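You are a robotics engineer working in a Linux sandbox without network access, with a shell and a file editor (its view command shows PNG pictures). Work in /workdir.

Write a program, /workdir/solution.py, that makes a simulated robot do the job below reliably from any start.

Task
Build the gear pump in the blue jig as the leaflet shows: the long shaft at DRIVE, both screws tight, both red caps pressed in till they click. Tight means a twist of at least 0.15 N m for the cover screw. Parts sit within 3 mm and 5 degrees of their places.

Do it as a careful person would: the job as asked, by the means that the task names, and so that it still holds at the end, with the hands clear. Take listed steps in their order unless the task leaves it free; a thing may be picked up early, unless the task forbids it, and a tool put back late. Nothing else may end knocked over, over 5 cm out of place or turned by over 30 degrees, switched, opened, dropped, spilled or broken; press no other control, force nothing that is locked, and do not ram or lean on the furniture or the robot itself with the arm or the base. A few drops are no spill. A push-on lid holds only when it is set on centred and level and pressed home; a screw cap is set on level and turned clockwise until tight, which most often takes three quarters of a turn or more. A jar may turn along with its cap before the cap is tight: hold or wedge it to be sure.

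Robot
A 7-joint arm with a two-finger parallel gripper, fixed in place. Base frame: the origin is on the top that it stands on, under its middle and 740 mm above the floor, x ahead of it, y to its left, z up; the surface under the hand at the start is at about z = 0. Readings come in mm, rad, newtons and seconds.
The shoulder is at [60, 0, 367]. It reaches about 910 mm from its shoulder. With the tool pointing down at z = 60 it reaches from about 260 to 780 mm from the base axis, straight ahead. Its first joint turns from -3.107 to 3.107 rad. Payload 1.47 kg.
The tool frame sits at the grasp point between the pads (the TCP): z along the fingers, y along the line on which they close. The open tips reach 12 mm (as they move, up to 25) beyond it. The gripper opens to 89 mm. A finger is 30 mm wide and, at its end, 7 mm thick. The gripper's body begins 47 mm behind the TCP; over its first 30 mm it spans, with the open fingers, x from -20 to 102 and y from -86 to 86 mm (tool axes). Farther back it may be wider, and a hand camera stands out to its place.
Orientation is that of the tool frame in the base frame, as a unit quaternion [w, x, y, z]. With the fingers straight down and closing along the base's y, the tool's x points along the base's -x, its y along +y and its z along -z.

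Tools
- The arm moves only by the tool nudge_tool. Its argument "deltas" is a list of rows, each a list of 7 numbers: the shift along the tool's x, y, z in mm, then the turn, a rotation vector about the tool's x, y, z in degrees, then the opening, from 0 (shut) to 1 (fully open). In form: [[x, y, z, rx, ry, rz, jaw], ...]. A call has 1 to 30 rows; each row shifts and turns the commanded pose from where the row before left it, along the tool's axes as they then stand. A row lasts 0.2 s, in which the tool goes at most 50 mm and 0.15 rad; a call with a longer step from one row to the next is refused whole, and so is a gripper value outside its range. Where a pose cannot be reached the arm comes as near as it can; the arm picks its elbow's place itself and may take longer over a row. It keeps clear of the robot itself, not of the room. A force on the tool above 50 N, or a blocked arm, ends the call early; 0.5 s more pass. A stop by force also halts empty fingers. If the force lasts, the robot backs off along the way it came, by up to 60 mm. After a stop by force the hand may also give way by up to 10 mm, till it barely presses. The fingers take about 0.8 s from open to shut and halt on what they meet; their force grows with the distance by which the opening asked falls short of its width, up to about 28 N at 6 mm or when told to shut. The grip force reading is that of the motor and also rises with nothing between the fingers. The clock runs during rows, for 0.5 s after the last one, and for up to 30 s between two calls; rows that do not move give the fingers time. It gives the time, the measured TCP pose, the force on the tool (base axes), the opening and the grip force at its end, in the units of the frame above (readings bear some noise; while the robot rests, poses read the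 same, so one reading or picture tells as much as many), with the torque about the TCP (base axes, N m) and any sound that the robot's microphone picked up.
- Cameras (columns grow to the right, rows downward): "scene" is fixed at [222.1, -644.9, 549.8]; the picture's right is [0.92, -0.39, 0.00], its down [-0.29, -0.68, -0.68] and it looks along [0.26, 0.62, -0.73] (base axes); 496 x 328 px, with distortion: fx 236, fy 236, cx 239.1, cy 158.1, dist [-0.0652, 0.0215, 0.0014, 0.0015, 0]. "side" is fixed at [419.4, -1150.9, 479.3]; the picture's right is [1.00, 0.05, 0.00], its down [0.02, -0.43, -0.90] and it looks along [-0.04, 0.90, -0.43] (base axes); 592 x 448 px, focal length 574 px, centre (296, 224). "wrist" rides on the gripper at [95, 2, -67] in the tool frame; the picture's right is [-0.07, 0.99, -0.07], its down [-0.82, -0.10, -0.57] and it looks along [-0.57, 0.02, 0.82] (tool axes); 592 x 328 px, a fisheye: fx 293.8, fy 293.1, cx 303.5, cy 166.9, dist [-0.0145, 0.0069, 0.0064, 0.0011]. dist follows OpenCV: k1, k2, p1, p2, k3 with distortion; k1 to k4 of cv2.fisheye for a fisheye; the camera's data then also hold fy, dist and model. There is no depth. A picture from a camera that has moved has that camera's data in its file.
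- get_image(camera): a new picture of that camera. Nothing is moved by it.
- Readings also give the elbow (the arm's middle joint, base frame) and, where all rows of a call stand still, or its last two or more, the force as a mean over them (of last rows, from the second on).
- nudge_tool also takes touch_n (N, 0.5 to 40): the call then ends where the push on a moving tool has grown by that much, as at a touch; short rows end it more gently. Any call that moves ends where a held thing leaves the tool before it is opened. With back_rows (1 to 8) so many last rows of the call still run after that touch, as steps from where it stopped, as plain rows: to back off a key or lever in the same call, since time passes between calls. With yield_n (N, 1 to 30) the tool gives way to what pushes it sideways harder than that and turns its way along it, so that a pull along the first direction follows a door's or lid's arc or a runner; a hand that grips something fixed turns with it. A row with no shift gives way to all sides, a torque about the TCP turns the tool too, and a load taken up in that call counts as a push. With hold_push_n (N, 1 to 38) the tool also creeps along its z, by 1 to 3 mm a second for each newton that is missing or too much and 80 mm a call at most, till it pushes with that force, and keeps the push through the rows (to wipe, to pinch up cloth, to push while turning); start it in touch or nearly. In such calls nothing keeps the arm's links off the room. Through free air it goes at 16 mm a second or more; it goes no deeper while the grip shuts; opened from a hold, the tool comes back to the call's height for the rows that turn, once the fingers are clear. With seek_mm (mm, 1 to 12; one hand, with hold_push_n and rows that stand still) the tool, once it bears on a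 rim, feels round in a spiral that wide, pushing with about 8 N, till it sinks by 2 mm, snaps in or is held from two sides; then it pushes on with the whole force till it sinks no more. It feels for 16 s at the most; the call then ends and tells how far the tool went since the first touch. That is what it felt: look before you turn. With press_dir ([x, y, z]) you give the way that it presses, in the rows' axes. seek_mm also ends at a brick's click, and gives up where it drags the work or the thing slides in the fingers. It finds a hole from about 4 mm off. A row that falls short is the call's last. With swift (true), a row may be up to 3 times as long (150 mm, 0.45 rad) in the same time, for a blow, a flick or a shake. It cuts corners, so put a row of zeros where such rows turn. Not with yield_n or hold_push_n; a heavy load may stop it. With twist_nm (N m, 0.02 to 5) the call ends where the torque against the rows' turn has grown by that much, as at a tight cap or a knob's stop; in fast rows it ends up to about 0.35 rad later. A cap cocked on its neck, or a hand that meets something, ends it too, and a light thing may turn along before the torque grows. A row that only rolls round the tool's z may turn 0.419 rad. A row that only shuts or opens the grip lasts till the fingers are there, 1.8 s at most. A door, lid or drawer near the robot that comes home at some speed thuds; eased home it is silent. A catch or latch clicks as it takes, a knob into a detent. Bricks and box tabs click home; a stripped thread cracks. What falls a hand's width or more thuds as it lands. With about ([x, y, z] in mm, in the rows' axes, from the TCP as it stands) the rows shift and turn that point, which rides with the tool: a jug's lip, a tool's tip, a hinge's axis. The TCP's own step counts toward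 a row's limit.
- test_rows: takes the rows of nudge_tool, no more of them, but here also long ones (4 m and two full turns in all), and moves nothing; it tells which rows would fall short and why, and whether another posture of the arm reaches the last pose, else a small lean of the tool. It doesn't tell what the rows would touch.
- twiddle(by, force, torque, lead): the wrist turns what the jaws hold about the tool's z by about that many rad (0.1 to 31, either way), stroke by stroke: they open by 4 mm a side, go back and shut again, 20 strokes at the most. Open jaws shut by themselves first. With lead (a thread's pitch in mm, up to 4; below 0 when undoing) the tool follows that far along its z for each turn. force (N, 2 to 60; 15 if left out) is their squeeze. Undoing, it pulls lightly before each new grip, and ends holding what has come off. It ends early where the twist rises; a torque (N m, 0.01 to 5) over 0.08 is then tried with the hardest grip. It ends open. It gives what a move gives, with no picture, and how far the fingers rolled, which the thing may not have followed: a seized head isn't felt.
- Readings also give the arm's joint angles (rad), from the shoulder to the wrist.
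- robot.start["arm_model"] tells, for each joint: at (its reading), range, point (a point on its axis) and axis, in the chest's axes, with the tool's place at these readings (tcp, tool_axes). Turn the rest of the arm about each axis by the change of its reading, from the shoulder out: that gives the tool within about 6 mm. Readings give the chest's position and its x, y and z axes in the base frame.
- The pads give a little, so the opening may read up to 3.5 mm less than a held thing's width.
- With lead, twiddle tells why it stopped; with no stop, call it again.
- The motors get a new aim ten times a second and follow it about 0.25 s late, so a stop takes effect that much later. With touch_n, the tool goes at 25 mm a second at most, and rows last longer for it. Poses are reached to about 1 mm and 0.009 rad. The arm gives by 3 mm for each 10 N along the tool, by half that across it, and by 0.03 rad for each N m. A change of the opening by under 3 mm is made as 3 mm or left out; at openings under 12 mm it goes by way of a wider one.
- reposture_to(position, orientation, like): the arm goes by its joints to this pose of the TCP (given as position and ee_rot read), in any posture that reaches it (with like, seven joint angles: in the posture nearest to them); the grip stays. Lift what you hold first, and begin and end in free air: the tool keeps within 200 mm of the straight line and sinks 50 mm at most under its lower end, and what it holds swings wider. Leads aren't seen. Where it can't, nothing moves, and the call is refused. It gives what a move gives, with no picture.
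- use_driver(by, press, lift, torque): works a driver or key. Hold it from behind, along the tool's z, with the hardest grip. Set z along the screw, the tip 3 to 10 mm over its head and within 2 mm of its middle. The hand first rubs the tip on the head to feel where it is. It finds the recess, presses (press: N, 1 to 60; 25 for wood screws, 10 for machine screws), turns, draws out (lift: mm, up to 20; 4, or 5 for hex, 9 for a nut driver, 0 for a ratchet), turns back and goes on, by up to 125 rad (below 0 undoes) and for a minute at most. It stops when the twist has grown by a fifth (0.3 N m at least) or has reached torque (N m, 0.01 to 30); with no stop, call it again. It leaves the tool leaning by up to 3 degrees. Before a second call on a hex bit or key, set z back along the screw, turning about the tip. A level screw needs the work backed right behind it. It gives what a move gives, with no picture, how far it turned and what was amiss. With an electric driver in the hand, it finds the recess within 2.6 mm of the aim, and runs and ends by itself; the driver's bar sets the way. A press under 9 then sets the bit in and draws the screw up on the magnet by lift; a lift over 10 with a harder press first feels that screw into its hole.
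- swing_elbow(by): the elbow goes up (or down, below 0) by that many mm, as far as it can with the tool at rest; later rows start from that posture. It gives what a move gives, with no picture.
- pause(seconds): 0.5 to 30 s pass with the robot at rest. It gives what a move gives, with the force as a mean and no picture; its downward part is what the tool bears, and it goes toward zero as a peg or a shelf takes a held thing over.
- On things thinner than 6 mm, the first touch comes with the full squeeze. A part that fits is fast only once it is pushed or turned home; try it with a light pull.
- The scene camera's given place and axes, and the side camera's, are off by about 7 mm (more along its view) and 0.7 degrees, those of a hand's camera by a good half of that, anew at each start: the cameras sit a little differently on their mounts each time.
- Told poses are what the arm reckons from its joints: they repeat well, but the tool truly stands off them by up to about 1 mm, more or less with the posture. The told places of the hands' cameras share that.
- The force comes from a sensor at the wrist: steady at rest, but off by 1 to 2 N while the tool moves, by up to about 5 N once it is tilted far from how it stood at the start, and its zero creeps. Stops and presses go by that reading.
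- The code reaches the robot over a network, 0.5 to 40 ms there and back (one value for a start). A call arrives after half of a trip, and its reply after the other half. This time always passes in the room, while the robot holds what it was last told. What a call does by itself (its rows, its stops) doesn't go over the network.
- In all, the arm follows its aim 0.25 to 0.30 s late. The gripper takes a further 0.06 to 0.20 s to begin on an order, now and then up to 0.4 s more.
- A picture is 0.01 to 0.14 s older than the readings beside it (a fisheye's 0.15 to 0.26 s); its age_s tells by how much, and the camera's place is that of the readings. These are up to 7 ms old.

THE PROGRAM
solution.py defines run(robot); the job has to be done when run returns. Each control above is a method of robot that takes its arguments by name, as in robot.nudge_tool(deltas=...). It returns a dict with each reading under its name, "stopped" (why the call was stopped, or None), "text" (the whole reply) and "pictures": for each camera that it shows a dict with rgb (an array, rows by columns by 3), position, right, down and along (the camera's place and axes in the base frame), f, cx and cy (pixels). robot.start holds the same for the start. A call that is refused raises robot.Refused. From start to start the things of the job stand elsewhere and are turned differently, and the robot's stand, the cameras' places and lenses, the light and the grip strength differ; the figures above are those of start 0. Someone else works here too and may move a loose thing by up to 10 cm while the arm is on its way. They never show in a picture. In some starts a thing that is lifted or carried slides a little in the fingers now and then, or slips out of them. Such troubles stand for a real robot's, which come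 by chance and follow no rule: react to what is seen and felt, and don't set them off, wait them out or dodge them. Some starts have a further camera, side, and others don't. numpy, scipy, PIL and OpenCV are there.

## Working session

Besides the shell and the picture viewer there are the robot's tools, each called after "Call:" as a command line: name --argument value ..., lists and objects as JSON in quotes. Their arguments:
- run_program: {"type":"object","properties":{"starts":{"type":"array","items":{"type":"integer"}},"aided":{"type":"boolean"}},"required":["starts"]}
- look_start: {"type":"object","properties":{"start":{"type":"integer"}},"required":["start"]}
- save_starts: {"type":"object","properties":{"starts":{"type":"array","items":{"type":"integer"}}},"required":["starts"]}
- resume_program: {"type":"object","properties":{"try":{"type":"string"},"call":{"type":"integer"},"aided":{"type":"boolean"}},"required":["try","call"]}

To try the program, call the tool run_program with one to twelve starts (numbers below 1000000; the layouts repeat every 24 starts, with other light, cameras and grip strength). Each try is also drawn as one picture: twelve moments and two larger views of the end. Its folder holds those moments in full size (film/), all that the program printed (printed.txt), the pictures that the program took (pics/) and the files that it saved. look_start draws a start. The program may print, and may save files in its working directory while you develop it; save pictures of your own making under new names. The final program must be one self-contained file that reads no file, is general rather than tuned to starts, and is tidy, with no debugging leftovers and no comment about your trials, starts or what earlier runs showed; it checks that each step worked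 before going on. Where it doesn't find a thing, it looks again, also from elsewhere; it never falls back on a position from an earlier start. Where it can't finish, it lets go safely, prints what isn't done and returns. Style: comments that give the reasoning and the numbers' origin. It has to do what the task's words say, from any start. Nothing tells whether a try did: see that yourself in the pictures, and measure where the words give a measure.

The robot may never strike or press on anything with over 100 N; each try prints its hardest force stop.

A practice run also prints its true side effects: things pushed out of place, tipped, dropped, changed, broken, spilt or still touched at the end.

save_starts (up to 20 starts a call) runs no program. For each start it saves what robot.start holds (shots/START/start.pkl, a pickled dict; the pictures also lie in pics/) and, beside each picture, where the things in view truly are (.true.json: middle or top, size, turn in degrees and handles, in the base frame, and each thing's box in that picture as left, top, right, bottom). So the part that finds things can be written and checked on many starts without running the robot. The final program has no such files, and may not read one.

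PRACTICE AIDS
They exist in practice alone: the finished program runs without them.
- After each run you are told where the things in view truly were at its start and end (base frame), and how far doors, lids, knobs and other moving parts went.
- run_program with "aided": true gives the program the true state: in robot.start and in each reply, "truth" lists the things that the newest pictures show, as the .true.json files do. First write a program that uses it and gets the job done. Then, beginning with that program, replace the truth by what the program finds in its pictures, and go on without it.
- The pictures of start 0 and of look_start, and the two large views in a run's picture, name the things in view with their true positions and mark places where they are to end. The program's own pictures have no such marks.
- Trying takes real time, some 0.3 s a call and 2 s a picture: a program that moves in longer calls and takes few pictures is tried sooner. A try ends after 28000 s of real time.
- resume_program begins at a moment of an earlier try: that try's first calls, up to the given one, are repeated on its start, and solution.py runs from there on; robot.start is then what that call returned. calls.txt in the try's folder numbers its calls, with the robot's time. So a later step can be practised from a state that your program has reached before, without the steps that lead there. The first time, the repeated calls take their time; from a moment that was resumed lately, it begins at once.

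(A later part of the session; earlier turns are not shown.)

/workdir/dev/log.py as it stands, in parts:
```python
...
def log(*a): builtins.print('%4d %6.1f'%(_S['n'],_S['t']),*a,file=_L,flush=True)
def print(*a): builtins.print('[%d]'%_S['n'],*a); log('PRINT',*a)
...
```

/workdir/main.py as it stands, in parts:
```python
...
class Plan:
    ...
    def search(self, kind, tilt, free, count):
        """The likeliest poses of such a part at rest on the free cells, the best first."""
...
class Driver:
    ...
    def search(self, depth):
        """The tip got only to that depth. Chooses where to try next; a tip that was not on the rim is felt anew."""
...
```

View /workdir/v/a.png

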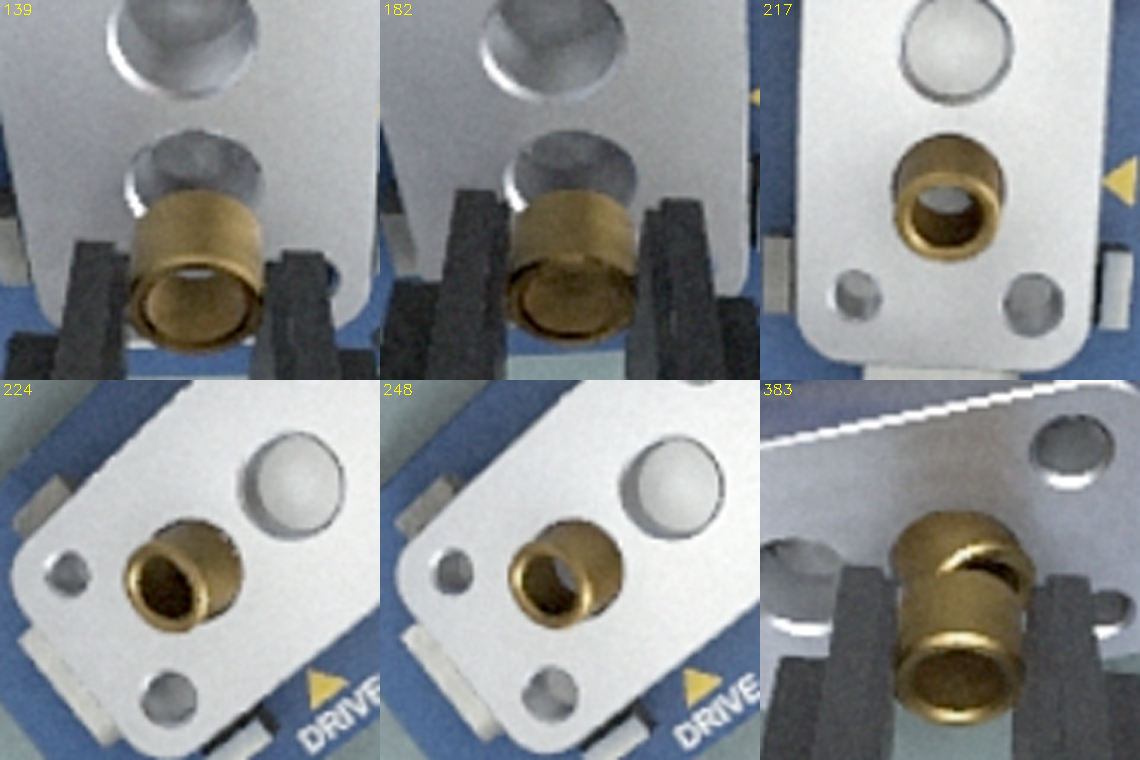

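```bash
cd /workdir && cat > t60.py <<'E'
import glob,re,sys
for r in sorted(sum((glob.glob('runs/%s_start*'%x) for x in sys.argv[2:]),[])):
    L=open(r+'/log.txt').read().splitlines(); cur=None; outs=[]
    for l in L:
        if ' MOVE ' in l:
            cur=None
            if 'MOVE '+sys.argv[1] in l and 'seat=None' not in l: cur=[]; z0=None; outs.append(cur)
        elif cur is not None:
            m=re.search(r'\[([^\]]*)\] F \[([^\]]*)\]',l)
            if not m: continue
            z=float(m.group(1).split()[2]); f=float(m.group(2).split()[2])
            if 'grasp/jaws' in l: z0=z+28
            if z0 and '/lower/' in l and ('stopped' in l or ('ease' in l and f>4.5)): cur.append(('|%.1f'%(z0-z)) if 'feel' in l else '%.1f@%.0f'%(z0-z,f))
            if z0 and 'let_go/jaws' in l: cur.append('go%.1f'%(z0-z))
            if 'tamp/press' in l and (not cur[-1].startswith('T')) and z<45.5: cur.append('T%.0f'%f)
    print(r[5:8],r[14:],' ## '.join(' '.join(c[:12]) for c in outs[:3]))
E
python3 t60.py bush 044 046
```

```text
044 48 |1.7 1.8@7 3.8@10 3.9@13 go4.0 T18 ## |0.7 1.5@5 3.5@9 3.6@14 go3.6 T22
044 50 |1.6 2.1@8 3.8@9 3.8@14 go5.0 T23 ## |1.7 1.7@7 4.0@8 5.4@11 go6.5 T14
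044 52 |1.2 2.7@5 4.5@9 6.3@12 go6.1 T15 ## |2.2 2.3@6 4.0@11 4.1@14 go4.2 T24
044 53 |1.2 1.7@8 2.8@12 2.8@12 |1.8 1.8@7 3.1@12 3.7@13 3.8@11 3.8@16 go3.5 T29 ## |1.2 1.7@5 3.3@10 4.5@11 4.5@14 go4.3 T23
044 54 |4.0 4.1@8 5.3@11 go5.4 T15 ## |1.6 2.7@6 3.9@10 5.3@11 go5.4 T14
044 55 |1.4 1.5@8 3.9@9 4.8@12 5.5@12 go6.6 T16 ## |1.3 1.7@5 3.7@10 3.8@14 go3.7 T24
044 56 
044 57 |1.3 3.7@10 4.9@11 6.1@12 go6.3 T14 ## |1.7 1.8@8 2.9@10 4.1@15 4.1@12 go5.0 T25
044 58 |1.6 1.7@9 2.7@11 2.9@11 3.7@14 3.8@14 go3.9 T27 ## |1.5 1.6@8 1.7@14 |1.9 2.0@6 4.0@9 4.4@13 5.2@12 go5.4 T17
044 59 |1.5 1.6@7 3.8@10 3.9@13 go4.0 T22 ## |1.7 1.8@7 3.9@10 5.9@12 go5.6 T15
046 60 |1.2 1.3@7 1.4@13 |1.4 1.3@6 1.5@13 |0.3 2.0@6 3.7@9 3.9@16 go3.6 T20 ## |1.6 1.6@7 1.7@14 |1.7 1.8@6 3.5@10 3.8@15 go3.8 T27
046 62 |1.4 2.2@8 3.9@9 4.0@14 go4.0 T24 ## |1.5 2.0@6 3.7@11 4.2@12 5.5@12 go5.6 T16
046 63 |1.1 1.6@6 3.7@9 4.0@15 go4.0 T21 ## |1.6 2.1@7 3.7@10 4.0@14 go3.5 T25
046 64 |1.4 1.8@7 1.9@16 |1.7 1.8@7 1.9@14 |0.2 0.6@7 2.3@13 5.4@10 go27.3 ## |1.6 1.6@8 1.7@14 |1.6 1.6@8 1.7@14 |0.3 1.5@6 2.5@12 4.8@13 5.4@14 go5.5 ## 
046 65 |1.9 2.1@8 3.7@9 3.8@13 go3.8 T21 ## |-0.6 -0.6@7 1.6@10 1.7@14 |-0.9 -0.9@6 1.6@12 1.6@11 1.7@14 |-0.1 -0.1@7 1.8@11 ## |1.0 1.7@6 3.9@9 3.9@14 go4.4 T24
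046 66 |1.0 1.7@6 3.8@9 4.1@15 go4.2 T19 ## |1.4 3.1@5 4.6@10 go4.9 T13
046 67 |2.0 2.3@6 4.0@8 4.5@13 5.7@12 go5.8 T16 ## |0.6 1.5@6 3.5@9 5.7@11 go5.8 T13
046 68 |1.5 1.5@8 3.5@7 3.5@14 go4.7 T19 ## |1.6 1.7@7 4.1@9 4.2@13 go5.2 T20
046 69 |1.6 1.7@7 3.7@9 3.7@12 go4.6 T23 ## |2.1 1.9@7 4.3@8 4.6@13 5.5@13 go5.7 T16
046 70 |1.4 1.5@9 1.7@13 |1.5 1.6@5 3.5@10 3.6@14 go3.7 T21 ## |1.4 2.7@6 3.7@10 4.1@12 5.6@10 go5.7 T15
```

```bash
cd /workdir && cat > t61.py <<'E'
import glob,re,collections,numpy as np
C=collections.Counter(); O=collections.defaultdict(list); dt=[]
for r in sorted(glob.glob('runs/0[34]*_start*')):
    try: L=open(r+'/log.txt').read().splitlines()
    except: continue
    t0=0
    for i,l in enumerate(L):
        if re.search('take/(grasp/)?jaws',l): t0=float(l.split()[1])
        if 'PRINT' in l and 'slipped' in l: C['/'.join(L[i-1].split()[2].replace('/move','').split('/')[-2:])]+=1; dt.append('%.0f-%.0f'%(float(L[i-2].split()[1])-t0,float(l.split()[1])-t0))
        m=re.search(r'LOWERED (.*) calls (\d+) off \[([^\]]*)\]',l)
        if m and r[5:8]>='040' and int(m.group(2))<13: O[m.group(1)].append(np.hypot(*map(float,m.group(3).split()[:2])))
print(C); print(*dt)
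for k,v in O.items(): print(k,len(v),np.sort(v)[-4:].round(1))
E
python3 t61.py; W=110 ./lg 046_start63 332 343 | sed 's/fit.advance.//'; ./ev 046_start69 560 830 | grep -v PUMP | cut -c1-100 | uniq -f2 | head -50
```

```text
Counter({'hover/travel': 10, 'travel/glide': 10, 'travel/cross': 9, 'advance/take': 4, 'take/withdraw': 3, 'cross/cross': 2, 'tighten_screws/take': 1})
98-99 2-3 3-4 2-3 0-2 3-6 3-5 4-7 0-1 3-5 0-2 3-4 3-5 3-4 2-3 3-5 452-454 2-3 0-2 4-7 0-1 3-5 2-3 7-9 0-1 3-5 3-5 2-4 2-4 2-4 0-2 4-7 5-5 3-5 2-4 2-3 2-4 3-5 0-2
end plate 35 [1.2 1.2 1.3 1.4]
bush 45 [1.2 1.2 1.5 1.6]
dowel 35 [1.5 1.6 1.6 3.8]
drive gear 27 [1.6 1.8 1.8 2.3]
idler gear 25 [0.6 0.7 0.7 0.9]
cover 28 [0.9 1.  1.2 1.5]
screw 46 [1.4 1.7 1.8 2.1]
cap 45 [1.5 1.6 1.7 1.7]
housing 27 [0.9 1.5 1.6 1.7]
 332 436.5 L [-0.3 -0.2 83.9] F [0.4 -0.7 -4.6] T 0.09 0.06 -0.01 w 54.0 
 333 437.7 L/feel [-0.7 -1.2 74.7] F [0.4 -0.4 -4.1] T 0.07 0.05 -0.01 w 54.0 
 334 438.6 L/settle [-0.3 -0.4 74.5] F [0.4 -0.4 -4.3] T 0.07 0.05 -0.01 w 54.0 
 335 441.1 L/feel [0.3 -0.5 69.6] F [0.7 -0.2 -3.1] T 0.08 0.02 -0.04 w 54.0 stopped in row 8: the
 336 442.2 L/press/ease [-1.5 -0.1 65.3] F [1.4 -1.5 -4.4] T 0.03 -0.04 -0.04 w 54.0 
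 337 443.3 L/press/ease [-1.2 -0. 61.9] F [1.4 -1.2 -3.7] T 0.00 0.09 -0.02 w 54.0 
 338 444.4 L/press/ease [-1.7 0.1 58.1] F [0.9 -1.5 -3.8] T 0.03 -0.04 -0.04 w 54.0 
 339 445.6 L/press/ease [-1.2 -0.2 55.7] F [1.8 -1.5 -4.] T 0.05 -0.05 0.01 w 54.0 
 340 446.7 L/press/ease [-1.3 -0.3 51.3] F [1.3 -1.2 -4.3] T 0.05 0.03 0.02 w 54.0 
 341 447.8 L/press/ease [-1.1 0. 47.7] F [1.1 -1.4 -3.9] T 0.03 0.05 0.02 w 54.0 
 342 448.9 L/press/ease [-1.2 -0. 44.9] F [1.1 -1.2 -3.9] T 0.09 0.10 0.02 w 54.0 
 343 450.1 L/press/ease [-0.9 -1. 43.8] F [2.4 2.2 -2.8] T 0.01 -0.01 -0.01 w 54.0 stopped in row 
 343 450.1 LOWERED housing calls 12 off [-0.5 0.2 0. -0.2 0.1 -0.2]
 570 803.0 RECOGNISE 2 views 1s screw [233.5 -40.3 -4.2] T86 ev4.9
 578 812.1 RECOGNISE 2 views 1s screw [232.9 -42. -4.2] T86 ev1.7
 578 812.1 MOVE none 0s
 593 842.8 RECOGNISE 2 views 1s screw [197.3 -45.8 -4.2] T85 ev5.3
 601 852.2 RECOGNISE 2 views 1s screw [197.6 -45.7 -4.2] T85 ev4.9
 601 852.2 MOVE none 0s
 617 883.8 RECOGNISE 2 views 1s screw [264.1 -41. -4.2] T86 ev5.1
 617 883.8 MOVE none 0s
 633 911.7 RECOGNISE 2 views 1s screw [263.7 -40.2 -4.2] T85 ev5.0
 641 920.5 RECOGNISE 2 views 1s screw [263.3 -41.7 -4.2] T85 ev1.8
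 641 920.5 MOVE none 0s
 641 920.5 PRINT screw: the fingers can neither take the part nor shove it
 649 935.9 RECOGNISE 2 views 1s screw [263.6 -41.9 -4.2] T85 ev2.0
 649 935.9 MOVE none 0s
 649 935.9 PRINT screw: the fingers can neither take the part nor shove it
 657 950.3 RECOGNISE 2 views 1s screw [264. -40.4 -4.2] T86 ev4.6
 657 950.3 MOVE none 0s
 674 981.5 RECOGNISE 2 views 1s screw [260.8 -39.6 -4.2] T85 ev4.8
 682 989.3 RECOGNISE 2 views 0s screw [260.3 -39.8 -4.2] T85 ev3.5
 682 989.3 MOVE none 0s
 682 989.3 PRINT screw: the fingers can neither take the part nor shove it
 691 1006.6 RECOGNISE 2 views 1s screw [260.6 -39.8 -4.2] T86 ev4.9
 691 1006.6 MOVE none 0s
 705 1033.5 RECOGNISE 2 views 1s screw [258.5 -39.7 -4.2] T85 ev5.0
 705 1033.5 MOVE none 0s
 721 1062.0 RECOGNISE 2 views 1s screw [258.3 -39.6 -4.2] T86 ev5.0
 721 1062.0 MOVE none 0s
 736 1091.4 RECOGNISE 2 views 1s screw [259.4 -46.2 -4.2] T85 ev5.9
 744 1100.0 RECOGNISE 2 views 1s screw [259.7 -46.2 -4.2] T85 ev5.8
 744 1100.0 MOVE none 0s
 761 1128.9 RECOGNISE 2 views 1s screw [284.7 -44.8 -4.2] T86 ev5.6
 761 1128.9 MOVE none 0s
 776 1156.3 RECOGNISE 2 views 1s screw [284.1 -44.6 -4.2] T85 ev5.8
 784 1164.4 RECOGNISE 2 views 1s screw [284.2 -44.3 -4.2] T86 ev4.5
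 784 1164.4 MOVE none 0s
 790 1182.5 PRINT screw: it was moved again and again without coming to lie well
 799 1194.3 RECOGNISE 2 views 1s screw [283.8 -43.9 -4.2] T85 ev5.2
 807 1203.2 RECOGNISE 2 views 1s screw [284.3 -43.9 -4.2] T86 ev5.2
 807 1203.2 MOVE none 0s
 825 1239.7 RECOGNISE 2 views 1s screw [211.2 -42.8 -4.2] T86 ev5.6
 825 1239.7 MOVE none 0s
```

```bash
cd /workdir && wc -l src/*.py && cat src/09_hand.py
```

```text
   152 src/01_geometry.py
   191 src/02_parts.py
   377 src/03_robot.py
   266 src/04_camera.py
   184 src/05_search.py
   188 src/06_bench.py
   256 src/07_looking.py
   318 src/08_grips.py
   431 src/09_hand.py
   239 src/10_job.py
  2602 total
# ---------------------------------------------------------------------------------------------
# Handling one part
# ---------------------------------------------------------------------------------------------

def pecks(kind):
    """Where else to try when a part does not go in: along the pads, across them, and a turn.

    Chamfers take up about 1 mm. Only along the pads can a part have slid far.
    """
    def along(*distances):
        return [(side * x, 0, 0) for x in distances for side in (1, -1)]

    near = [(x, y, 0) for x, y, _ in circle(0, 0, 0, 1.2, 6)[[0, 3, 1, 4, 2, 5]]]
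    far = [(x, y, 0) for x, y, _ in circle(0, 0, 0, 2.4, 8)[[0, 4, 2, 6, 1, 5, 3, 7]]]
    if kind is IDLER_GEAR:
        return [(0, 0, Gear.period / 2)] + near + [(0, 0, Gear.period / 4), (0, 0, -Gear.period / 4)] + along(2.4)
    return near + [(0, 0, 1.8), (0, 0, -1.8)] * isinstance(kind, Slab) + far + along(3.8)


class Hand:
    """Takes a part, and puts it into a hole or down again."""

    def __init__(self, arm, eye):
        self.arm, self.eye = arm, eye
        self.part, self.move = None, None
        self.driver = None      # while the key is held by its handle

    def hover(self, tool, opening, least):
        """Goes to above the tool's pose, to where nothing is near but at least by so much."""
        arm, room = self.arm, self.eye.bench.room(self.part)
        above = raised(tool, max(least, Arm.MARGIN - arm.headroom(room, tool, opening)))
        arm.travel(room, above, 0 if self.part else opening, like=arm.posture_for(room, tool, Arm.LIFT))
        return above

    def way_out(self, tool, opening, others=np.zeros((0, 3))):
        """A lift and a level shift, mostly none, that bring the hand and the other points out from under the stand's plate."""
        room, stand, hand = self.eye.bench.room(), HeightMap(-100, STAND), self.arm.outline(tool, opening)
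        points = np.vstack([hand, others])
        points = points[points[:, 2] < STAND_PLATE[0, 2]]
        if not len(points) or stand.headroom(points, 3) > 0:
            return 25, np.eye(4)

        def clearance(way):
            poses = raised(between(np.eye(4), way[1], 20), way[0])
            return min(0, room.above(place(poses, hand), 1.6, OVERHANG - 4).min())

        asides = [shift(*end) for distance in range(10, 160, 10) for end in circle(0, 0, 0, distance, 24)]
        return max(((lift, aside) for aside in asides if stand.headroom(place(aside, points), 1.5 * Arm.MARGIN) > 0
                    for lift in (25, 6)), key=clearance)

    def approach(self, tool, opening, lift, aside):
        """Brings the empty hand to just above the pose, along the way out."""
        above = self.hover(aside @ tool, opening, 25)
        if point(aside).any():
            above = raised(tool, lift)
            self.arm.move(aside @ above, above, step=10)
        self.arm.settle(above)

    def withdraw(self, tool, lift, aside):
        lifted = raised(self.arm.pose, max(0, tool[2, 3] + lift - self.arm.height))
        self.arm.move(lifted, aside @ lifted, step=7)

    def take(self, part, move):
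        tool = move.pose @ move.grip
        depth = part.seen.floor - move.pose[2, 3]       # in its hole, if it stands in one
        lift, aside = self.way_out(tool, move.opening, place(move.pose, part.kind.skin))
        self.approach(tool, move.opening, lift, aside)
        try:
            if depth < 0:
                self.check_still_there(part)
            grip = self.grasp(part, move)
            self.part, part.seen = part, None
            self.driver = Driver(self.arm, grip) if part.kind is KEY and depth > 0 else None
            self.hold(move._replace(grip=grip))
        finally:
            self.withdraw(tool, max(lift, depth + 8), aside)

    def grasp(self, part, move):
        """Lowers the open fingers round the part and shuts them. Returns the grip as it has come out."""
        arm, bench, tool = self.arm, self.eye.bench, move.pose @ move.grip
        if abs(tool[2, 1]) > 0.1:       # a hand that is tipped sideways comes down aslant, in the plane of its pads
            arm.move(arm.pose @ shift(0, point(inverse(arm.pose) @ tool)[1], 0))
        # Where the tips must all but touch the bench top, they feel for it first.
        gap = place(tool, finger_points(move.opening))[:, 2].min() - bench.top[2, 3]
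        if gap < 2.5:
            touched = arm.feel(raised(tool, -gap - 2.5), step=4)
            blocked = arm.height > tool[2, 3] - gap + 2
            if not blocked:
                arm.move(raised(arm.pose, gap if touched else gap + 1))
        else:
            blocked = arm.feel(tool, step=5) and arm.height > tool[2, 3] + 1.5
        if blocked:
            arm.snags.append(tool)
            raise Setback("the fingers met something on their way down")
        grip = inverse(raised(move.pose, (arm.height - tool[2, 3]) * (gap < 2.5))) @ arm.pose
        arm.jaws(0)
        width = arm.width
        if not move.width - 3.5 < width < move.width + 1.5:     # the pads give by up to 3.5 mm
            arm.jaws(move.opening)
            arm.snags.append(tool)
            if width < 1:
                bench.misses.append(part.seen)
            raise Setback(f"the jaws shut to {width:.1f} mm instead of {move.width:.1f}")
        return grip

    def rake(self, part, start, stop):
        """Shoves the part along the bench with the shut fingers."""
        arm = self.arm
        way_out = self.way_out(start, 0)
        self.approach(start, 0, *way_out)
        arm.feel(raised(start, -3.5), step=4)
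        if arm.height - start[2, 3] > max(1, part.seen.middle[2] - part.seen.spot[2, 3] - 3):     # it would pass over the part
            arm.snags.append(start)
            self.withdraw(start, *way_out)
            raise Setback("the fingers met something on their way down")
        arm.move(raised(arm.pose, 1.5))
        arm.feel(raised(stop, arm.height - stop[2, 3]), step=4, force=6)
        part.seen, part.where = None, part.where + 0.7 * (point(stop) - point(start))
        self.withdraw(arm.pose, *self.way_out(arm.pose, 0))

    def hold(self, move):
        self.move = move
        self.arm.load = place(inverse(move.grip), self.part.kind.skin)

    def check_still_there(self, part):
        """A last look from just above the grip. It is a poor angle, so it is not heeded twice in a row."""
        view, seen = self.eye.picture(), part.seen
        hidden = self.eye.bench.room(part).hides(seen.middle + circle(0, 0, 0, 4, 6), view.eye).any()
        again = seen.again([view.tinted(part.kind.material)])
        gone = again.quality < 0.25 or np.linalg.norm(again.middle - seen.middle) > 3
        part.doubted = gone and not part.doubted and not hidden
        if part.doubted:
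            raise Setback("it does not seem to be where it was")

    def check_grip(self, view):
        """Follows the part if it has sunk in the fingers.

        One picture tells its height less well than the way it was taken does, so only a clearly
        better fit counts, and only beyond the 2.5 mm by which the picture may misjudge it.
        """
        kind, tool = self.part.kind, self.arm.pose
        view, pose = view.tinted(kind.material), tool @ inverse(self.move.grip)
        eye = point(inverse(pose), *view.eye)
        edges = kind.edges(eye, held=True)
        sunk, aside = combinations(np.arange(-1, 16, 0.5), np.arange(-1.5, 2, 0.5))
        pixels, normals = view.trace(shift(*tool[:2, 1, None] * aside, -sunk) @ pose, edges)
        lengths = apparent_lengths(edges, eye) * view.shows(pixels)
        scores = (lengths * view.support(pixels, normals)).sum(1) / (lengths.sum(1) + 5)
        if scores.max() > scores[sunk <= 2.5].max() + 0.2:
            self.hold(self.move._replace(grip=inverse(raised(pose, -sunk[scores.argmax()])) @ tool))

    def insert(self):
        """Brings the part over its seat, lowers it in by touch and lets go. Returns its pose in the pump."""
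        arm, bench, step = self.arm, self.eye.bench, self.move.step
        seat = inverse(bench.frame_of(step.kind)) @ self.move.goal
        depth = step.mouth - seat[2, 3]
        self.hover(self.move.goal @ self.move.grip, self.move.width, depth + 10)
        view = self.eye.picture()
        self.check_grip(view)
        if not isinstance(step.kind, (Slab, Key)):
            for points in step.kind.obstacles(arm.pose @ inverse(self.move.grip)):
                view.cover(points, 3)
            bench.find_pump([view])
        self.lower(raised(bench.frame_of(step.kind) @ seat, self.move.short), depth - self.move.short, step)
        self.let_go()
        return raised(seat, -step.proud)

    def lower(self, goal, depth, step):
        """Lowers the part by that depth to the goal. Wherever it hangs, it is tried a little to the side."""
        arm, grip = self.arm, self.move.grip
        floor, pads = (goal @ grip)[2, 3], spin("z", heading_of(goal @ grip))
        above = raised(goal @ grip, depth + 3)
        arm.move(raised(above, max(0, arm.height - above[2, 3])), step=15)
        if not arm.feel(above, step=5):
            arm.settle(above)
        aim, least, tries = goal, np.inf, None
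        while True:
            # A stop comes 0.25 s late. Where the part may catch it creeps, or it would be knocked askew in the fingers.
            end, force = -1.0 if self.move.short == 0 else 0, min(step.push, 4)
            if not arm.feel(raised(aim @ grip, max(end, arm.height - floor - 6)), step=1, force=force):
                arm.feel(raised(aim @ grip, end), step=3, force=force)
            left = arm.press(step.push, floor + 0.5) - floor
            if np.linalg.norm((point(arm.pose) - point(aim @ grip))[:2]) > 4:
                arm.move(raised(arm.pose, depth - left + 8), step=7)
                raise Setback("it has keeled over between the fingers")
            if left < step.slack:
                return
            if left < least - 3:        # it got past one catch; the search begins anew at the next
                goal, least, tries = aim, left, iter(pecks(step.kind))
            x, y, turn = next(tries, (None,) * 3)
            if x is None:
                arm.move(raised(arm.pose, depth - left + 8), step=7)
                raise Setback(f"it hangs {left:.1f} mm above its seat")
            aim = shift(*point(pads, x, y)) @ goal @ spin("z", turn)
            arm.move(raised(arm.pose, 2.5), raised(aim @ grip, arm.height - floor + 2.5))

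    def lay_down(self):
        """Sets the part on the bench by touch and lets go. It may have slid by a pad's length either way."""
        tool = self.move.goal @ self.move.grip
        self.hover(tool, self.move.width, 20)
        self.arm.move(raised(tool, 20), step=15)
        self.arm.feel(raised(tool, -25), step=2, force=2.5)
        self.let_go()

    def let_go(self):
        self.part.where = point(self.arm.pose @ inverse(self.move.grip), z=self.part.kind.length / 2)
        self.arm.jaws(self.move.width + RELEASE * (3 if self.part.kind is KEY else 1))     # the key will lean
        self.part = None
        self.arm.move(raised(self.arm.pose, 45), step=12)

    def drive(self, head):
        """Tightens the screw whose head's top is at that point, with the key that is held."""
        pump, move = self.eye.bench.pump, self.move
        first, angle = Planner(self.arm, self.eye.bench.room(self.part)).stroke(head, move.grip, move.width)
        self.hover(shift(*head) @ spin("z", first) @ move.grip, move.width, 20 - self.driver.tip[2])
        self.driver.aim(head, pump @ spin("z", 180 * (point(inverse(pump), *head)[0] < 0)) @ shift(46, 0, 52), angle)
        self.driver.tighten()

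    def stow_key(self):
        """Back into its holder, with the hand as it was when it took the key."""
        move = self.move
        self.hover(move.pose @ move.grip, move.width, 66 - self.driver.tip[2])
        self.driver.aim(point(self.eye.bench.jig, 310, 75, 40), self.eye.bench.jig @ shift(282, 63, 40) @ spin("z", 180), 0)
        self.driver.stow(46)
        self.let_go()


class Driver:
    """Works with the key, which is held by its handle.

    use_driver needs the key in line with the fingers, but the holder is mostly out of an upright
    hand's reach. So the hand swings round the key instead. The key may sink and swing between the
    pads, and its handle hides its tip from the camera, so where the tip is has to be felt.
    """
    LEAD = 1.25         # M8
    SOCKET = 4.7        # its depth, as felt with the key
    PRESS = 4
    TIGHT = 0.3         # N m: twice what the task asks, and half of what pries the jaws open
    CLEAR = 9           # the tip's height over a hole between two tries

    def __init__(self, arm, grip):
        self.arm, self.grip = arm, grip
        self.tip = np.zeros(3)      # where the key's tip really is, in the frame that the key had when it was taken

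    def aim(self, mouth, edge, angle):
        """Begins work on a hole, with the key above it.

        The edge is a frame on the rim of a flat top nearby, its x pointing out; the angle is a stroke's.
        """
        self.mouth, self.edge, self.angle = mouth.copy(), edge, angle
        self.first = self.yaw = heading_of(self.key)
        self.tare()
        self.guess = np.zeros(3)    # how far aside the next try goes
        self.misses = 0
        self.felt = []              # the key's frames while its tip sat in the socket

    def tare(self):
        """Notes what the wrist reads in free air; its zero is off by up to 0.1 N m."""
        self.idle_force, self.idle_torque = self.arm.force, self.arm.torque

    @property
    def key(self):
        return self.arm.pose @ inverse(self.grip)

    @property
    def depth(self):
        return self.mouth[2] - point(self.key, *self.tip)[2]

    @property
    def engaged(self):
        return abs(self.depth - self.SOCKET) < 2.2

    @property
    def twist(self):
        """The torque about the screw's axis."""
        arm = self.arm
        return (arm.torque - self.idle_torque + np.cross(point(arm.pose) - self.mouth, arm.force) / 1000)[2]

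    def tool(self, yaw, lift):
        return raised(shift(*self.mouth), lift) @ spin("z", yaw) @ shift(*-self.tip - self.guess) @ self.grip

    def tighten(self):
        """Strokes, a sixth of a turn at a time, till the screw is tight. It takes about four turns."""
        sixths = 0
        while sixths < 40:
            # The handle starts 16 mm above the pads' end, and 13 mm at the tip is a lean of 7 degrees.
            if self.tip[2] < -8 or abs(self.tip[1]) > 13:
                raise Setback("the key has slid in the fingers and is taken anew")
            self.set_down()
            for count in range(self.angle // 60):
                # Within a sixth of a turn the flats line up and the tip drops in, if it is over the socket.
                stopped = self.turn(60, twist_nm=self.TIGHT / 2)
                if self.engaged:
                    sixths += 1
                    self.learn()
                    if stopped or self.twist > self.TIGHT / 2:
                        if self.pull_tight():
                            return self.lift_off()
                        break
                elif count or not 0.8 < self.depth < self.SOCKET:       # a tip that has just caught gets one more sixth
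                    break
            depth, engaged = self.depth, self.engaged
            self.lift_off()
            if not engaged:
                self.search(depth)
        raise Setback("the screw does not come tight")

    def stow(self, depth):
        """Puts the key into a plain hole of that depth."""
        arm = self.arm
        self.set_down()
        while self.depth < 5:
            reached = self.depth
            self.rise()
            self.search(reached)
            self.set_down()
        # With the handle brought over the hole, the key swings back upright about its tip.
        self.tip[1] = 0
        arm.move(self.tool(self.yaw, -self.depth), step=3)
        arm.feel(self.tool(self.yaw, -depth - 1), step=4, force=4)
        arm.press(8, self.tool(self.yaw, 3 - depth)[2, 3])

    def search(self, depth):
        """The tip got only to that depth. Chooses where to try next; a tip that was not on the rim is felt anew."""
        self.felt.clear()
        self.misses += 1
        if self.misses > 16:
            raise Setback("the key does not find its hole")
        if self.misses % 8 == 1 or not -1.2 < depth < self.SOCKET:
            self.guess, self.guesses = np.zeros(3), itertools.cycle(pecks(KEY)[self.misses // 8 * 6:])
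            self.feel_tip()
        else:
            along, across, _ = next(self.guesses)
            self.guess = np.array([across, along, 0])

    def feel_tip(self):
        """Touches the flat top with the tip, and then its flank. That tells how far the key has sunk and swung."""
        def tool(out, up):
            return shift(*point(self.edge, out, 0, up) - self.mouth) @ self.tool(self.yaw, 0)

        def tip():
            return point(inverse(self.edge) @ self.key, *self.tip)

        arm, middle = self.arm, self.first - self.angle / 2
        self.swing(middle + wrap(heading_of(self.edge) + 90 - middle, 180))
        high = tip()[2]
        arm.move(tool(-12, high), step=15)
        if not arm.feel(tool(-12, -5), step=3):
            raise Setback("the key's tip was not felt")
        self.tip[2] -= tip()[2]
        arm.move(tool(-12, 8), tool(18, 8), step=15)
        arm.feel(tool(18, -3.5), step=3)
        # A sideways 3 N would swing the key, so the force is read at rest, where it is steady to 0.3 N.
        forces = []
        for out in np.arange(17, -12, -2):
            arm.run(arm.line(arm.pose, tool(out, -3.5), 4) + 3 * [arm.row()])
            forces.append(arm.force @ self.edge[:3, 0])
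            if forces[-1] > np.median(forces[:3]) + 0.9:
                self.tip[1] += (KEY.sections[0, 2] - tip()[0]) * (self.edge[:3, 0] @ self.key[:3, 1])
                break
        arm.move(tool(8, -3.5), tool(8, high), step=8)

    def swing(self, yaw):
        """Swings round above the hole."""
        arm = self.arm
        poses = self.tool(np.linspace(self.yaw, yaw, int(abs(yaw - self.yaw) / 8) + 2), max(self.CLEAR, -self.depth))
        if arm.run(arm.line(arm.pose, poses[0], 10) + arm.rows_through(poses) + [arm.row()]):
            raise Setback(f"the hand was stopped with the key ({arm.stopped})")
        self.yaw = yaw

    def set_down(self):
        """Goes back to the stroke's start, and lowers the tip till it bears."""
        arm, above = self.arm, self.tool(self.first, self.CLEAR)
        self.swing(self.first)
        if self.depth > -self.CLEAR - 2 or not arm.feel(above, step=5):
            arm.settle(above)
            self.tare()
            arm.feel(self.tool(self.yaw, -2 * self.SOCKET))

    def turn(self, angle, **options):
        """Turns clockwise. On the way it gives in to side forces and makes up the push along the screw."""
        arm = self.arm
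        count = int(np.ceil(abs(angle) / 6))
        share = np.linspace(0, 1, count + 1)
        # The hand's tilt under load about doubles the sideways give at the key's tip.
        relief = arm.give((arm.force - [0, 0, self.PRESS]) * [1.5, 1.5, 1])[0]
        offsets = np.minimum(1, share * count / 2)[:, None] * relief if count > 1 else share[:, None] * relief
        poses = shift(*offsets.T) @ self.tool(self.yaw - share * angle, -share * angle / 360 * self.LEAD)
        stopped = arm.run(arm.rows_through(poses) + [arm.row()], **options)
        turned = wrap(self.yaw - heading_of(self.key))
        self.yaw -= turned
        if self.engaged:
            self.mouth[2] -= turned / 360 * self.LEAD
        return stopped

    def learn(self):
        """The tip stays in the socket as the hand swings round, which tells where each of them is."""
        self.tip, self.guess, self.misses = self.tip + self.guess, np.zeros(3), 0
        self.felt.append(self.key)
        rows = [np.c_[key[:2, :2], -np.eye(2), -key[:2, 3]] for key in self.felt]
        rows = np.vstack(rows + [0.3 * np.c_[np.eye(4), np.r_[self.tip[:2], self.mouth[:2]]]])      # in doubt both stay
        tip, mouth = np.linalg.lstsq(rows[:, :4], rows[:, 4], rcond=None)[0].reshape(2, 2)
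        self.edge = shift(*mouth - self.mouth[:2], 0) @ self.edge
        self.tip[:2], self.mouth[:2] = tip, mouth

    def pull_tight(self):
        """Steps of about 0.08 N m till the twist is enough. A stop by twist would slacken it unread."""
        for _ in range(7):
            if self.twist > self.TIGHT:
                break
            self.turn(6)
        return self.twist > self.TIGHT

    def lift_off(self):
        """Takes the twist off the key and draws it out.

        A key that still binds would lift the pump, so the first pull is no longer than the arm gives.
        """
        arm = self.arm
        for _ in range(20):
            if self.twist < self.TIGHT / 5:
                arm.move(raised(arm.pose, 7), step=4)
                if arm.force[2] > self.idle_force[2] - 4:
                    break
            self.turn(-2)
        self.rise()

    def rise(self):
        self.arm.move(raised(self.arm.pose, max(4, self.depth + self.CLEAR)), step=6)
```

```bash
cd /workdir && cat src/10_job.py
```

```text
# ---------------------------------------------------------------------------------------------
# The job
# ---------------------------------------------------------------------------------------------
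# In the pump's frame, which is the end plate's (for the key, in the jig's):
#   seat    where the part's frame ends up      mouth   the height at which its underside can first catch
#   proud   how far above the seat it stands when it has merely dropped in
#   push    the most force while it is held     slack   how far short of its depth it may be let go
#   spot    where the fingertips press it home  tamp    and with what force
Step = namedtuple("Step", "kind seat mouth proud push slack spot tamp")

BODY_STEPS = (
    [Step(END_PLATE, (0, 0, 0), 10, 0, 8, 3, (0, 0, 18), 8)]
    + [Step(BUSH, (x, 0, 4), 18, 0, 14, 2.5, (x, 0, 18), 42) for x in (DRIVE_X, -DRIVE_X)]
    + [Step(DOWEL, (x, y, 4), 18, 0, 20, 9, (x, y, 46), 44) for x, y in Slab.DOWEL_HOLES]
    + [Step(HOUSING, (0, 0, 18), 46, 0, 12, 3, (0, 19, 36), 12),
       Step(DRIVE_GEAR, (DRIVE_X, 0, 6), 36, 0, 8, 3, (DRIVE_X, 0, 73.6), 10),
       Step(IDLER_GEAR, (-DRIVE_X, 0, 6), 36, 0, 3.5, 3, (-DRIVE_X, 0, 47.6), 10),
       Step(COVER, (0, 0, 36), 73.6, 0, 14, 3, (-DRIVE_X, 0, 36 + BOSS_TOP), 15)])
SCREW_STEPS = [Step(SCREW, (x, y, 12), 52, 5, 3, 8, (x, y, 60), 0) for x, y in Slab.SCREW_HOLES]
# The port on the leaflet's side comes first: the hand has to reach it across the other one.
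CAP_STEPS = [Step(CAP, (x, y, 44), 52, 1.3, 4, 1.5, (x, y, 64), 42) for x, y in PORTS[::-1]]
STEPS = BODY_STEPS + SCREW_STEPS + CAP_STEPS
KEY_BACK = Step(KEY, (310, 75, -6), 40, 0, 6, 12, None, 0)


class Job:
    def __init__(self, robot):
        self.arm = Arm(robot)
        self.eye = Eye(self.arm)
        self.hand = Hand(self.arm, self.eye)
        self.placed = {}        # the part that has been put in for a step
        self.clicked = set()
        self.done = set()

    @property
    def bench(self):
        return self.eye.bench

    def persist(self, action, what, attempts=3):
        """Each new attempt comes at the work from another side."""
        for _, self.arm.favour in zip(range(attempts), itertools.cycle((0, 0, 50, -50, 100, -100))):
            try:
                return action()
            except Setback as trouble:
                print(f"{what}: {trouble}")
        raise CannotFinish(f"{what}: no success in {attempts} attempts")

    def build(self):
        self.persist(self.eye.set_up, "finding the jig and the parts")
        for step in STEPS:
            self.persist(lambda: self.fit(step), step.kind.name, 20)
            if step is SCREW_STEPS[-1]:
                self.persist(self.tighten_screws, "tightening the screws", 14)
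                self.persist(self.put_key_back, KEY.name, 6)

    def fit(self, step):
        """Gets a part into that step's seat. Returns how far it stands proud."""
        self.clear_hand()
        for _ in range(6):
            if step in self.placed:
                return self.secure(step)
            self.advance(self.eye.find(step.kind), step)
        raise Setback("it was moved again and again without coming to lie well")

    def advance(self, part, step):
        """One move that brings the part into its seat, or to where it is easier to take."""
        move = self.choose_move(part, step)
        if not move:
            return self.make_room(part)
        self.hand.take(part, move)
        if not move.step:
            return self.hand.lay_down()
        seat = self.hand.insert()
        if move.step is step and step is not KEY_BACK:
            part.seat, self.placed[step] = seat, part

    def make_room(self, part):
        """For a part that the fingers cannot get round: a close neighbour is laid elsewhere, or else the part is shoved."""
        for other in self.eye.loose_parts():
            if other is not part and other.seen and other.seen.floor == -np.inf and other.is_near(part.where):
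                goals = self.resting_goals(other.kind, other.seen.pose)
                move = Planner(self.arm, self.bench.room(other)).move(other.seen, goals)
                if move:
                    self.hand.take(other, move)
                    return self.hand.lay_down()
        self.hand.rake(part, *Planner(self.arm, self.bench.room(part)).rake(part.seen, self.bench.top))

    def clear_hand(self):
        """After a setback: puts down what is still held, or notes where it was lost."""
        part, move = self.hand.part, self.hand.move
        if part and not len(self.arm.load):
            part.where, self.hand.part = np.r_[self.arm.pose[:2, 3], self.bench.jig[2, 3]], None
        elif part and self.hand.driver:
            self.hand.stow_key()
        elif part:
            goals = self.resting_goals(part.kind, move.pose)
            placing = Planner(self.arm, self.bench.room()).placing(move.grip, move.width, goals)
            if not placing:
                raise Setback("there is nowhere to put the part down")
            self.hand.move = move._replace(goal=placing[0])
            self.hand.lay_down()

    def choose_move(self, part, step):
        """Straight into the pump if any grip allows it; else stood up, or laid where there is more room."""
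        kind, pose = part.kind, part.seen.pose
        choices = [self.seat_goals(step)]
        planner = Planner(self.arm, self.bench.room(part))
        if tilt_of(pose) > 20 and step is CAP_STEPS[0]:
            # Level fingers may not get past the drive shaft. Stood in the other port, the cap can be taken from above.
            choices.append(self.seat_goals(CAP_STEPS[1]))
        if tilt_of(pose) > 20 and kind not in (SCREW, KEY):
            # The squat bush settles onto its end from up to 52 degrees.
            tilts = (15, -15, 32, -32) if kind is BUSH else (0,)
            choices += [self.resting_goals(kind, spin("y", tilt)) for tilt in tilts]
        if tilt_of(pose) > 160:
            choices += [self.resting_goals(kind, spin("y", tilt)) for tilt in ((120, -120) if kind is CAP else (90, -90))]
        choices.append(self.resting_goals(kind, pose))
        return next(filter(None, (planner.move(part.seen, goals) for goals in choices)), None)

    def seat_goals(self, step):
        kind = step.kind
        yaws = np.arange(0, 360, kind.period if isinstance(kind, Slab) or kind is IDLER_GEAR else 10.0)
        if kind is IDLER_GEAR:
            # A tooth of one gear faces a gap of the other, and they turn opposite ways.
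            drive = next(part for part in self.bench.parts if part.kind is DRIVE_GEAR)
            yaws = yaws + Gear.period / 2 - heading_of(drive.seat)
        costs = np.zeros(len(yaws))
        if kind is KEY:
            # Its handle goes back along the holder, as it was.
            costs = np.where(np.abs(wrap(yaws - 90, 180)) < 25, np.abs(wrap(yaws - 90, 180)) / 10, 10)
        poses = self.bench.frame_of(kind) @ raised(shift(*step.seat), step.proud) @ spin("z", yaws)
        # It has to be in far enough to stand by itself.
        short = {BUSH: 8.6, DOWEL: 4, IDLER_GEAR: 3, SCREW: 20, CAP: 2.5, KEY: 10}.get(kind, 0)
        return Goals(poses, costs, short, step)

    def resting_goals(self, kind, pose):
        """Poses at free places on the bench: a slab flat, any other part tilted like this pose."""
        room, shoulder = self.bench.room(), self.arm.chain.shoulder
        rest = rigid((0, 0, 0), np.eye(3) if isinstance(kind, Slab) else pose[:3, :3]) @ shift(0, 0, -kind.length / 2)
        rest = raised(rest, -place(rest, kind.skin)[:, 2].min())
        spots = list(Planner(self.arm, room).free_spots(self.bench.top))
        poses = np.concatenate([shift(*spot) @ spin("z", np.arange(0, 360, 15)) @ rest for spot in spots])
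        # A lying part is handiest with its top pointing away from the shoulder, the cover turned as in the pump.
        inward = (poses[:, :2, 2] * unit((shoulder - point(poses))[:, :2])).sum(1)
        askew = np.abs(wrap(heading_of(poses) - heading_of(self.bench.pump))) * (kind is COVER)
        costs = np.repeat(np.arange(len(spots)), 24) / 2 + 2 * inward + np.maximum(0, askew - 90) / 30
        clear = room.headroom(place(poses, kind.skin), 12) > -1
        return Goals(poses[clear], costs[clear], 0.5, None)

    def secure(self, step):
        """Presses the part home and makes sure that it is there. A screw only has to stand in its hole."""
        part = self.placed[step]
        proud = self.tamp(step)
        there = -2.5 < proud < step.mouth - step.seat[2] - 1
        if not self.eye.inspect(part) or not there:
            part.seat, part.where = None, point(self.bench.pump, *step.spot)
            del self.placed[step]
            raise Setback(f"it is not in its seat (felt {proud:+.1f} mm off its height)")
        if proud > 1.8 + step.proud * (step.kind is SCREW):
            raise Setback(f"it stands {proud:.1f} mm proud")
        if step.kind is CAP and step not in self.clicked and proud > 0.5:
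            raise Setback("it has not clicked")
        if step.kind is not SCREW:
            self.done.add(step)
        return proud

    def tamp(self, step):
        """Presses on the part with the shut fingertips. Returns how far it then stands above its seat."""
        arm, bench = self.arm, self.bench
        tool = Planner(arm, bench.room(self.placed[step])).touch(point(bench.pump, *step.spot))
        above = self.hand.hover(tool, 0, 30 if step.kind is SCREW else 20)
        arm.sounds = ""
        touched = arm.feel(raised(tool, -4), step=3)
        lowest = arm.height
        if touched and step.kind is CAP:
            lowest = arm.press(step.tamp, tool[2, 3] - 2, arm.heard_click)
            if arm.heard_click():
                self.clicked.add(step)
        elif touched and step.tamp:
            lowest = arm.press(step.tamp, tool[2, 3] + 0.2)
        arm.move(above)
        return lowest - tool[2, 3]

    def tighten_screws(self):
        steps = [step for step in SCREW_STEPS if step not in self.done]
        heights = [self.fit(step) for step in steps]
        heads = [point(self.bench.pump, *step.spot) + [0, 0, height] for step, height in zip(steps, heights)]
        self.put_key_back()
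        key = self.bench.key
        # Along its handle the key keeps the lean that it has in its holder; across, the jaws right it.
        hole = self.bench.jig @ shift(*KEY_BACK.seat)
        upright = hole @ spin("z", heading_of(inverse(hole) @ key.seen.pose))
        pivot = (KEY_BACK.mouth - KEY_BACK.seat[2]) / 2
        lean = np.degrees((inverse(upright) @ key.seen.pose)[1, 3] / (Key.HANDLE - pivot))
        key.seen.pose = upright @ shift(0, 0, pivot) @ spin("x", -lean) @ shift(0, 0, -pivot)
        move = Planner(self.arm, self.bench.room(key)).move(key.seen, self.seat_goals(KEY_BACK))
        if not move:
            raise Setback("the hand cannot get at the key")
        self.hand.take(key, move._replace(opening=40))
        for step, head in zip(steps, heads):
            self.hand.drive(head)
            self.done.add(step)
        self.hand.stow_key()
        # A screw that binds on its way down would feel tight, too.
        for step in steps:
            if self.tamp(step) > 1.5:
                self.done.remove(step)
                raise Setback("a screw's head is not down on the cover")

    def put_key_back(self):
        """Sees to it that the key stands in its holder."""
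        self.clear_hand()
        for _ in range(4):
            key = self.eye.find(KEY)
            if key.seen.floor > -np.inf:
                return
            self.advance(key, KEY_BACK)
        raise Setback("the key does not go back into its holder")

    def retire(self):
        """Leaves the hand empty, open and well above the bench."""
        try:
            self.persist(self.clear_hand, "putting the part down", 2)
        except CannotFinish:
            self.arm.feel(raised(self.arm.pose, -self.arm.height), step=5)
            self.hand.let_go()
        self.arm.move(raised(self.arm.pose, max(10, 200 - self.arm.height)))
        self.arm.jaws(60)


def run(robot):
    job = Job(robot)
    try:
        job.build()
        print("The pump is built.")
    except CannotFinish as trouble:
        left = [step.kind.name for step in STEPS if step not in job.done]
        print(f"Stopped: {trouble}. Not done: {', '.join(left)}.")
    job.retire()
```

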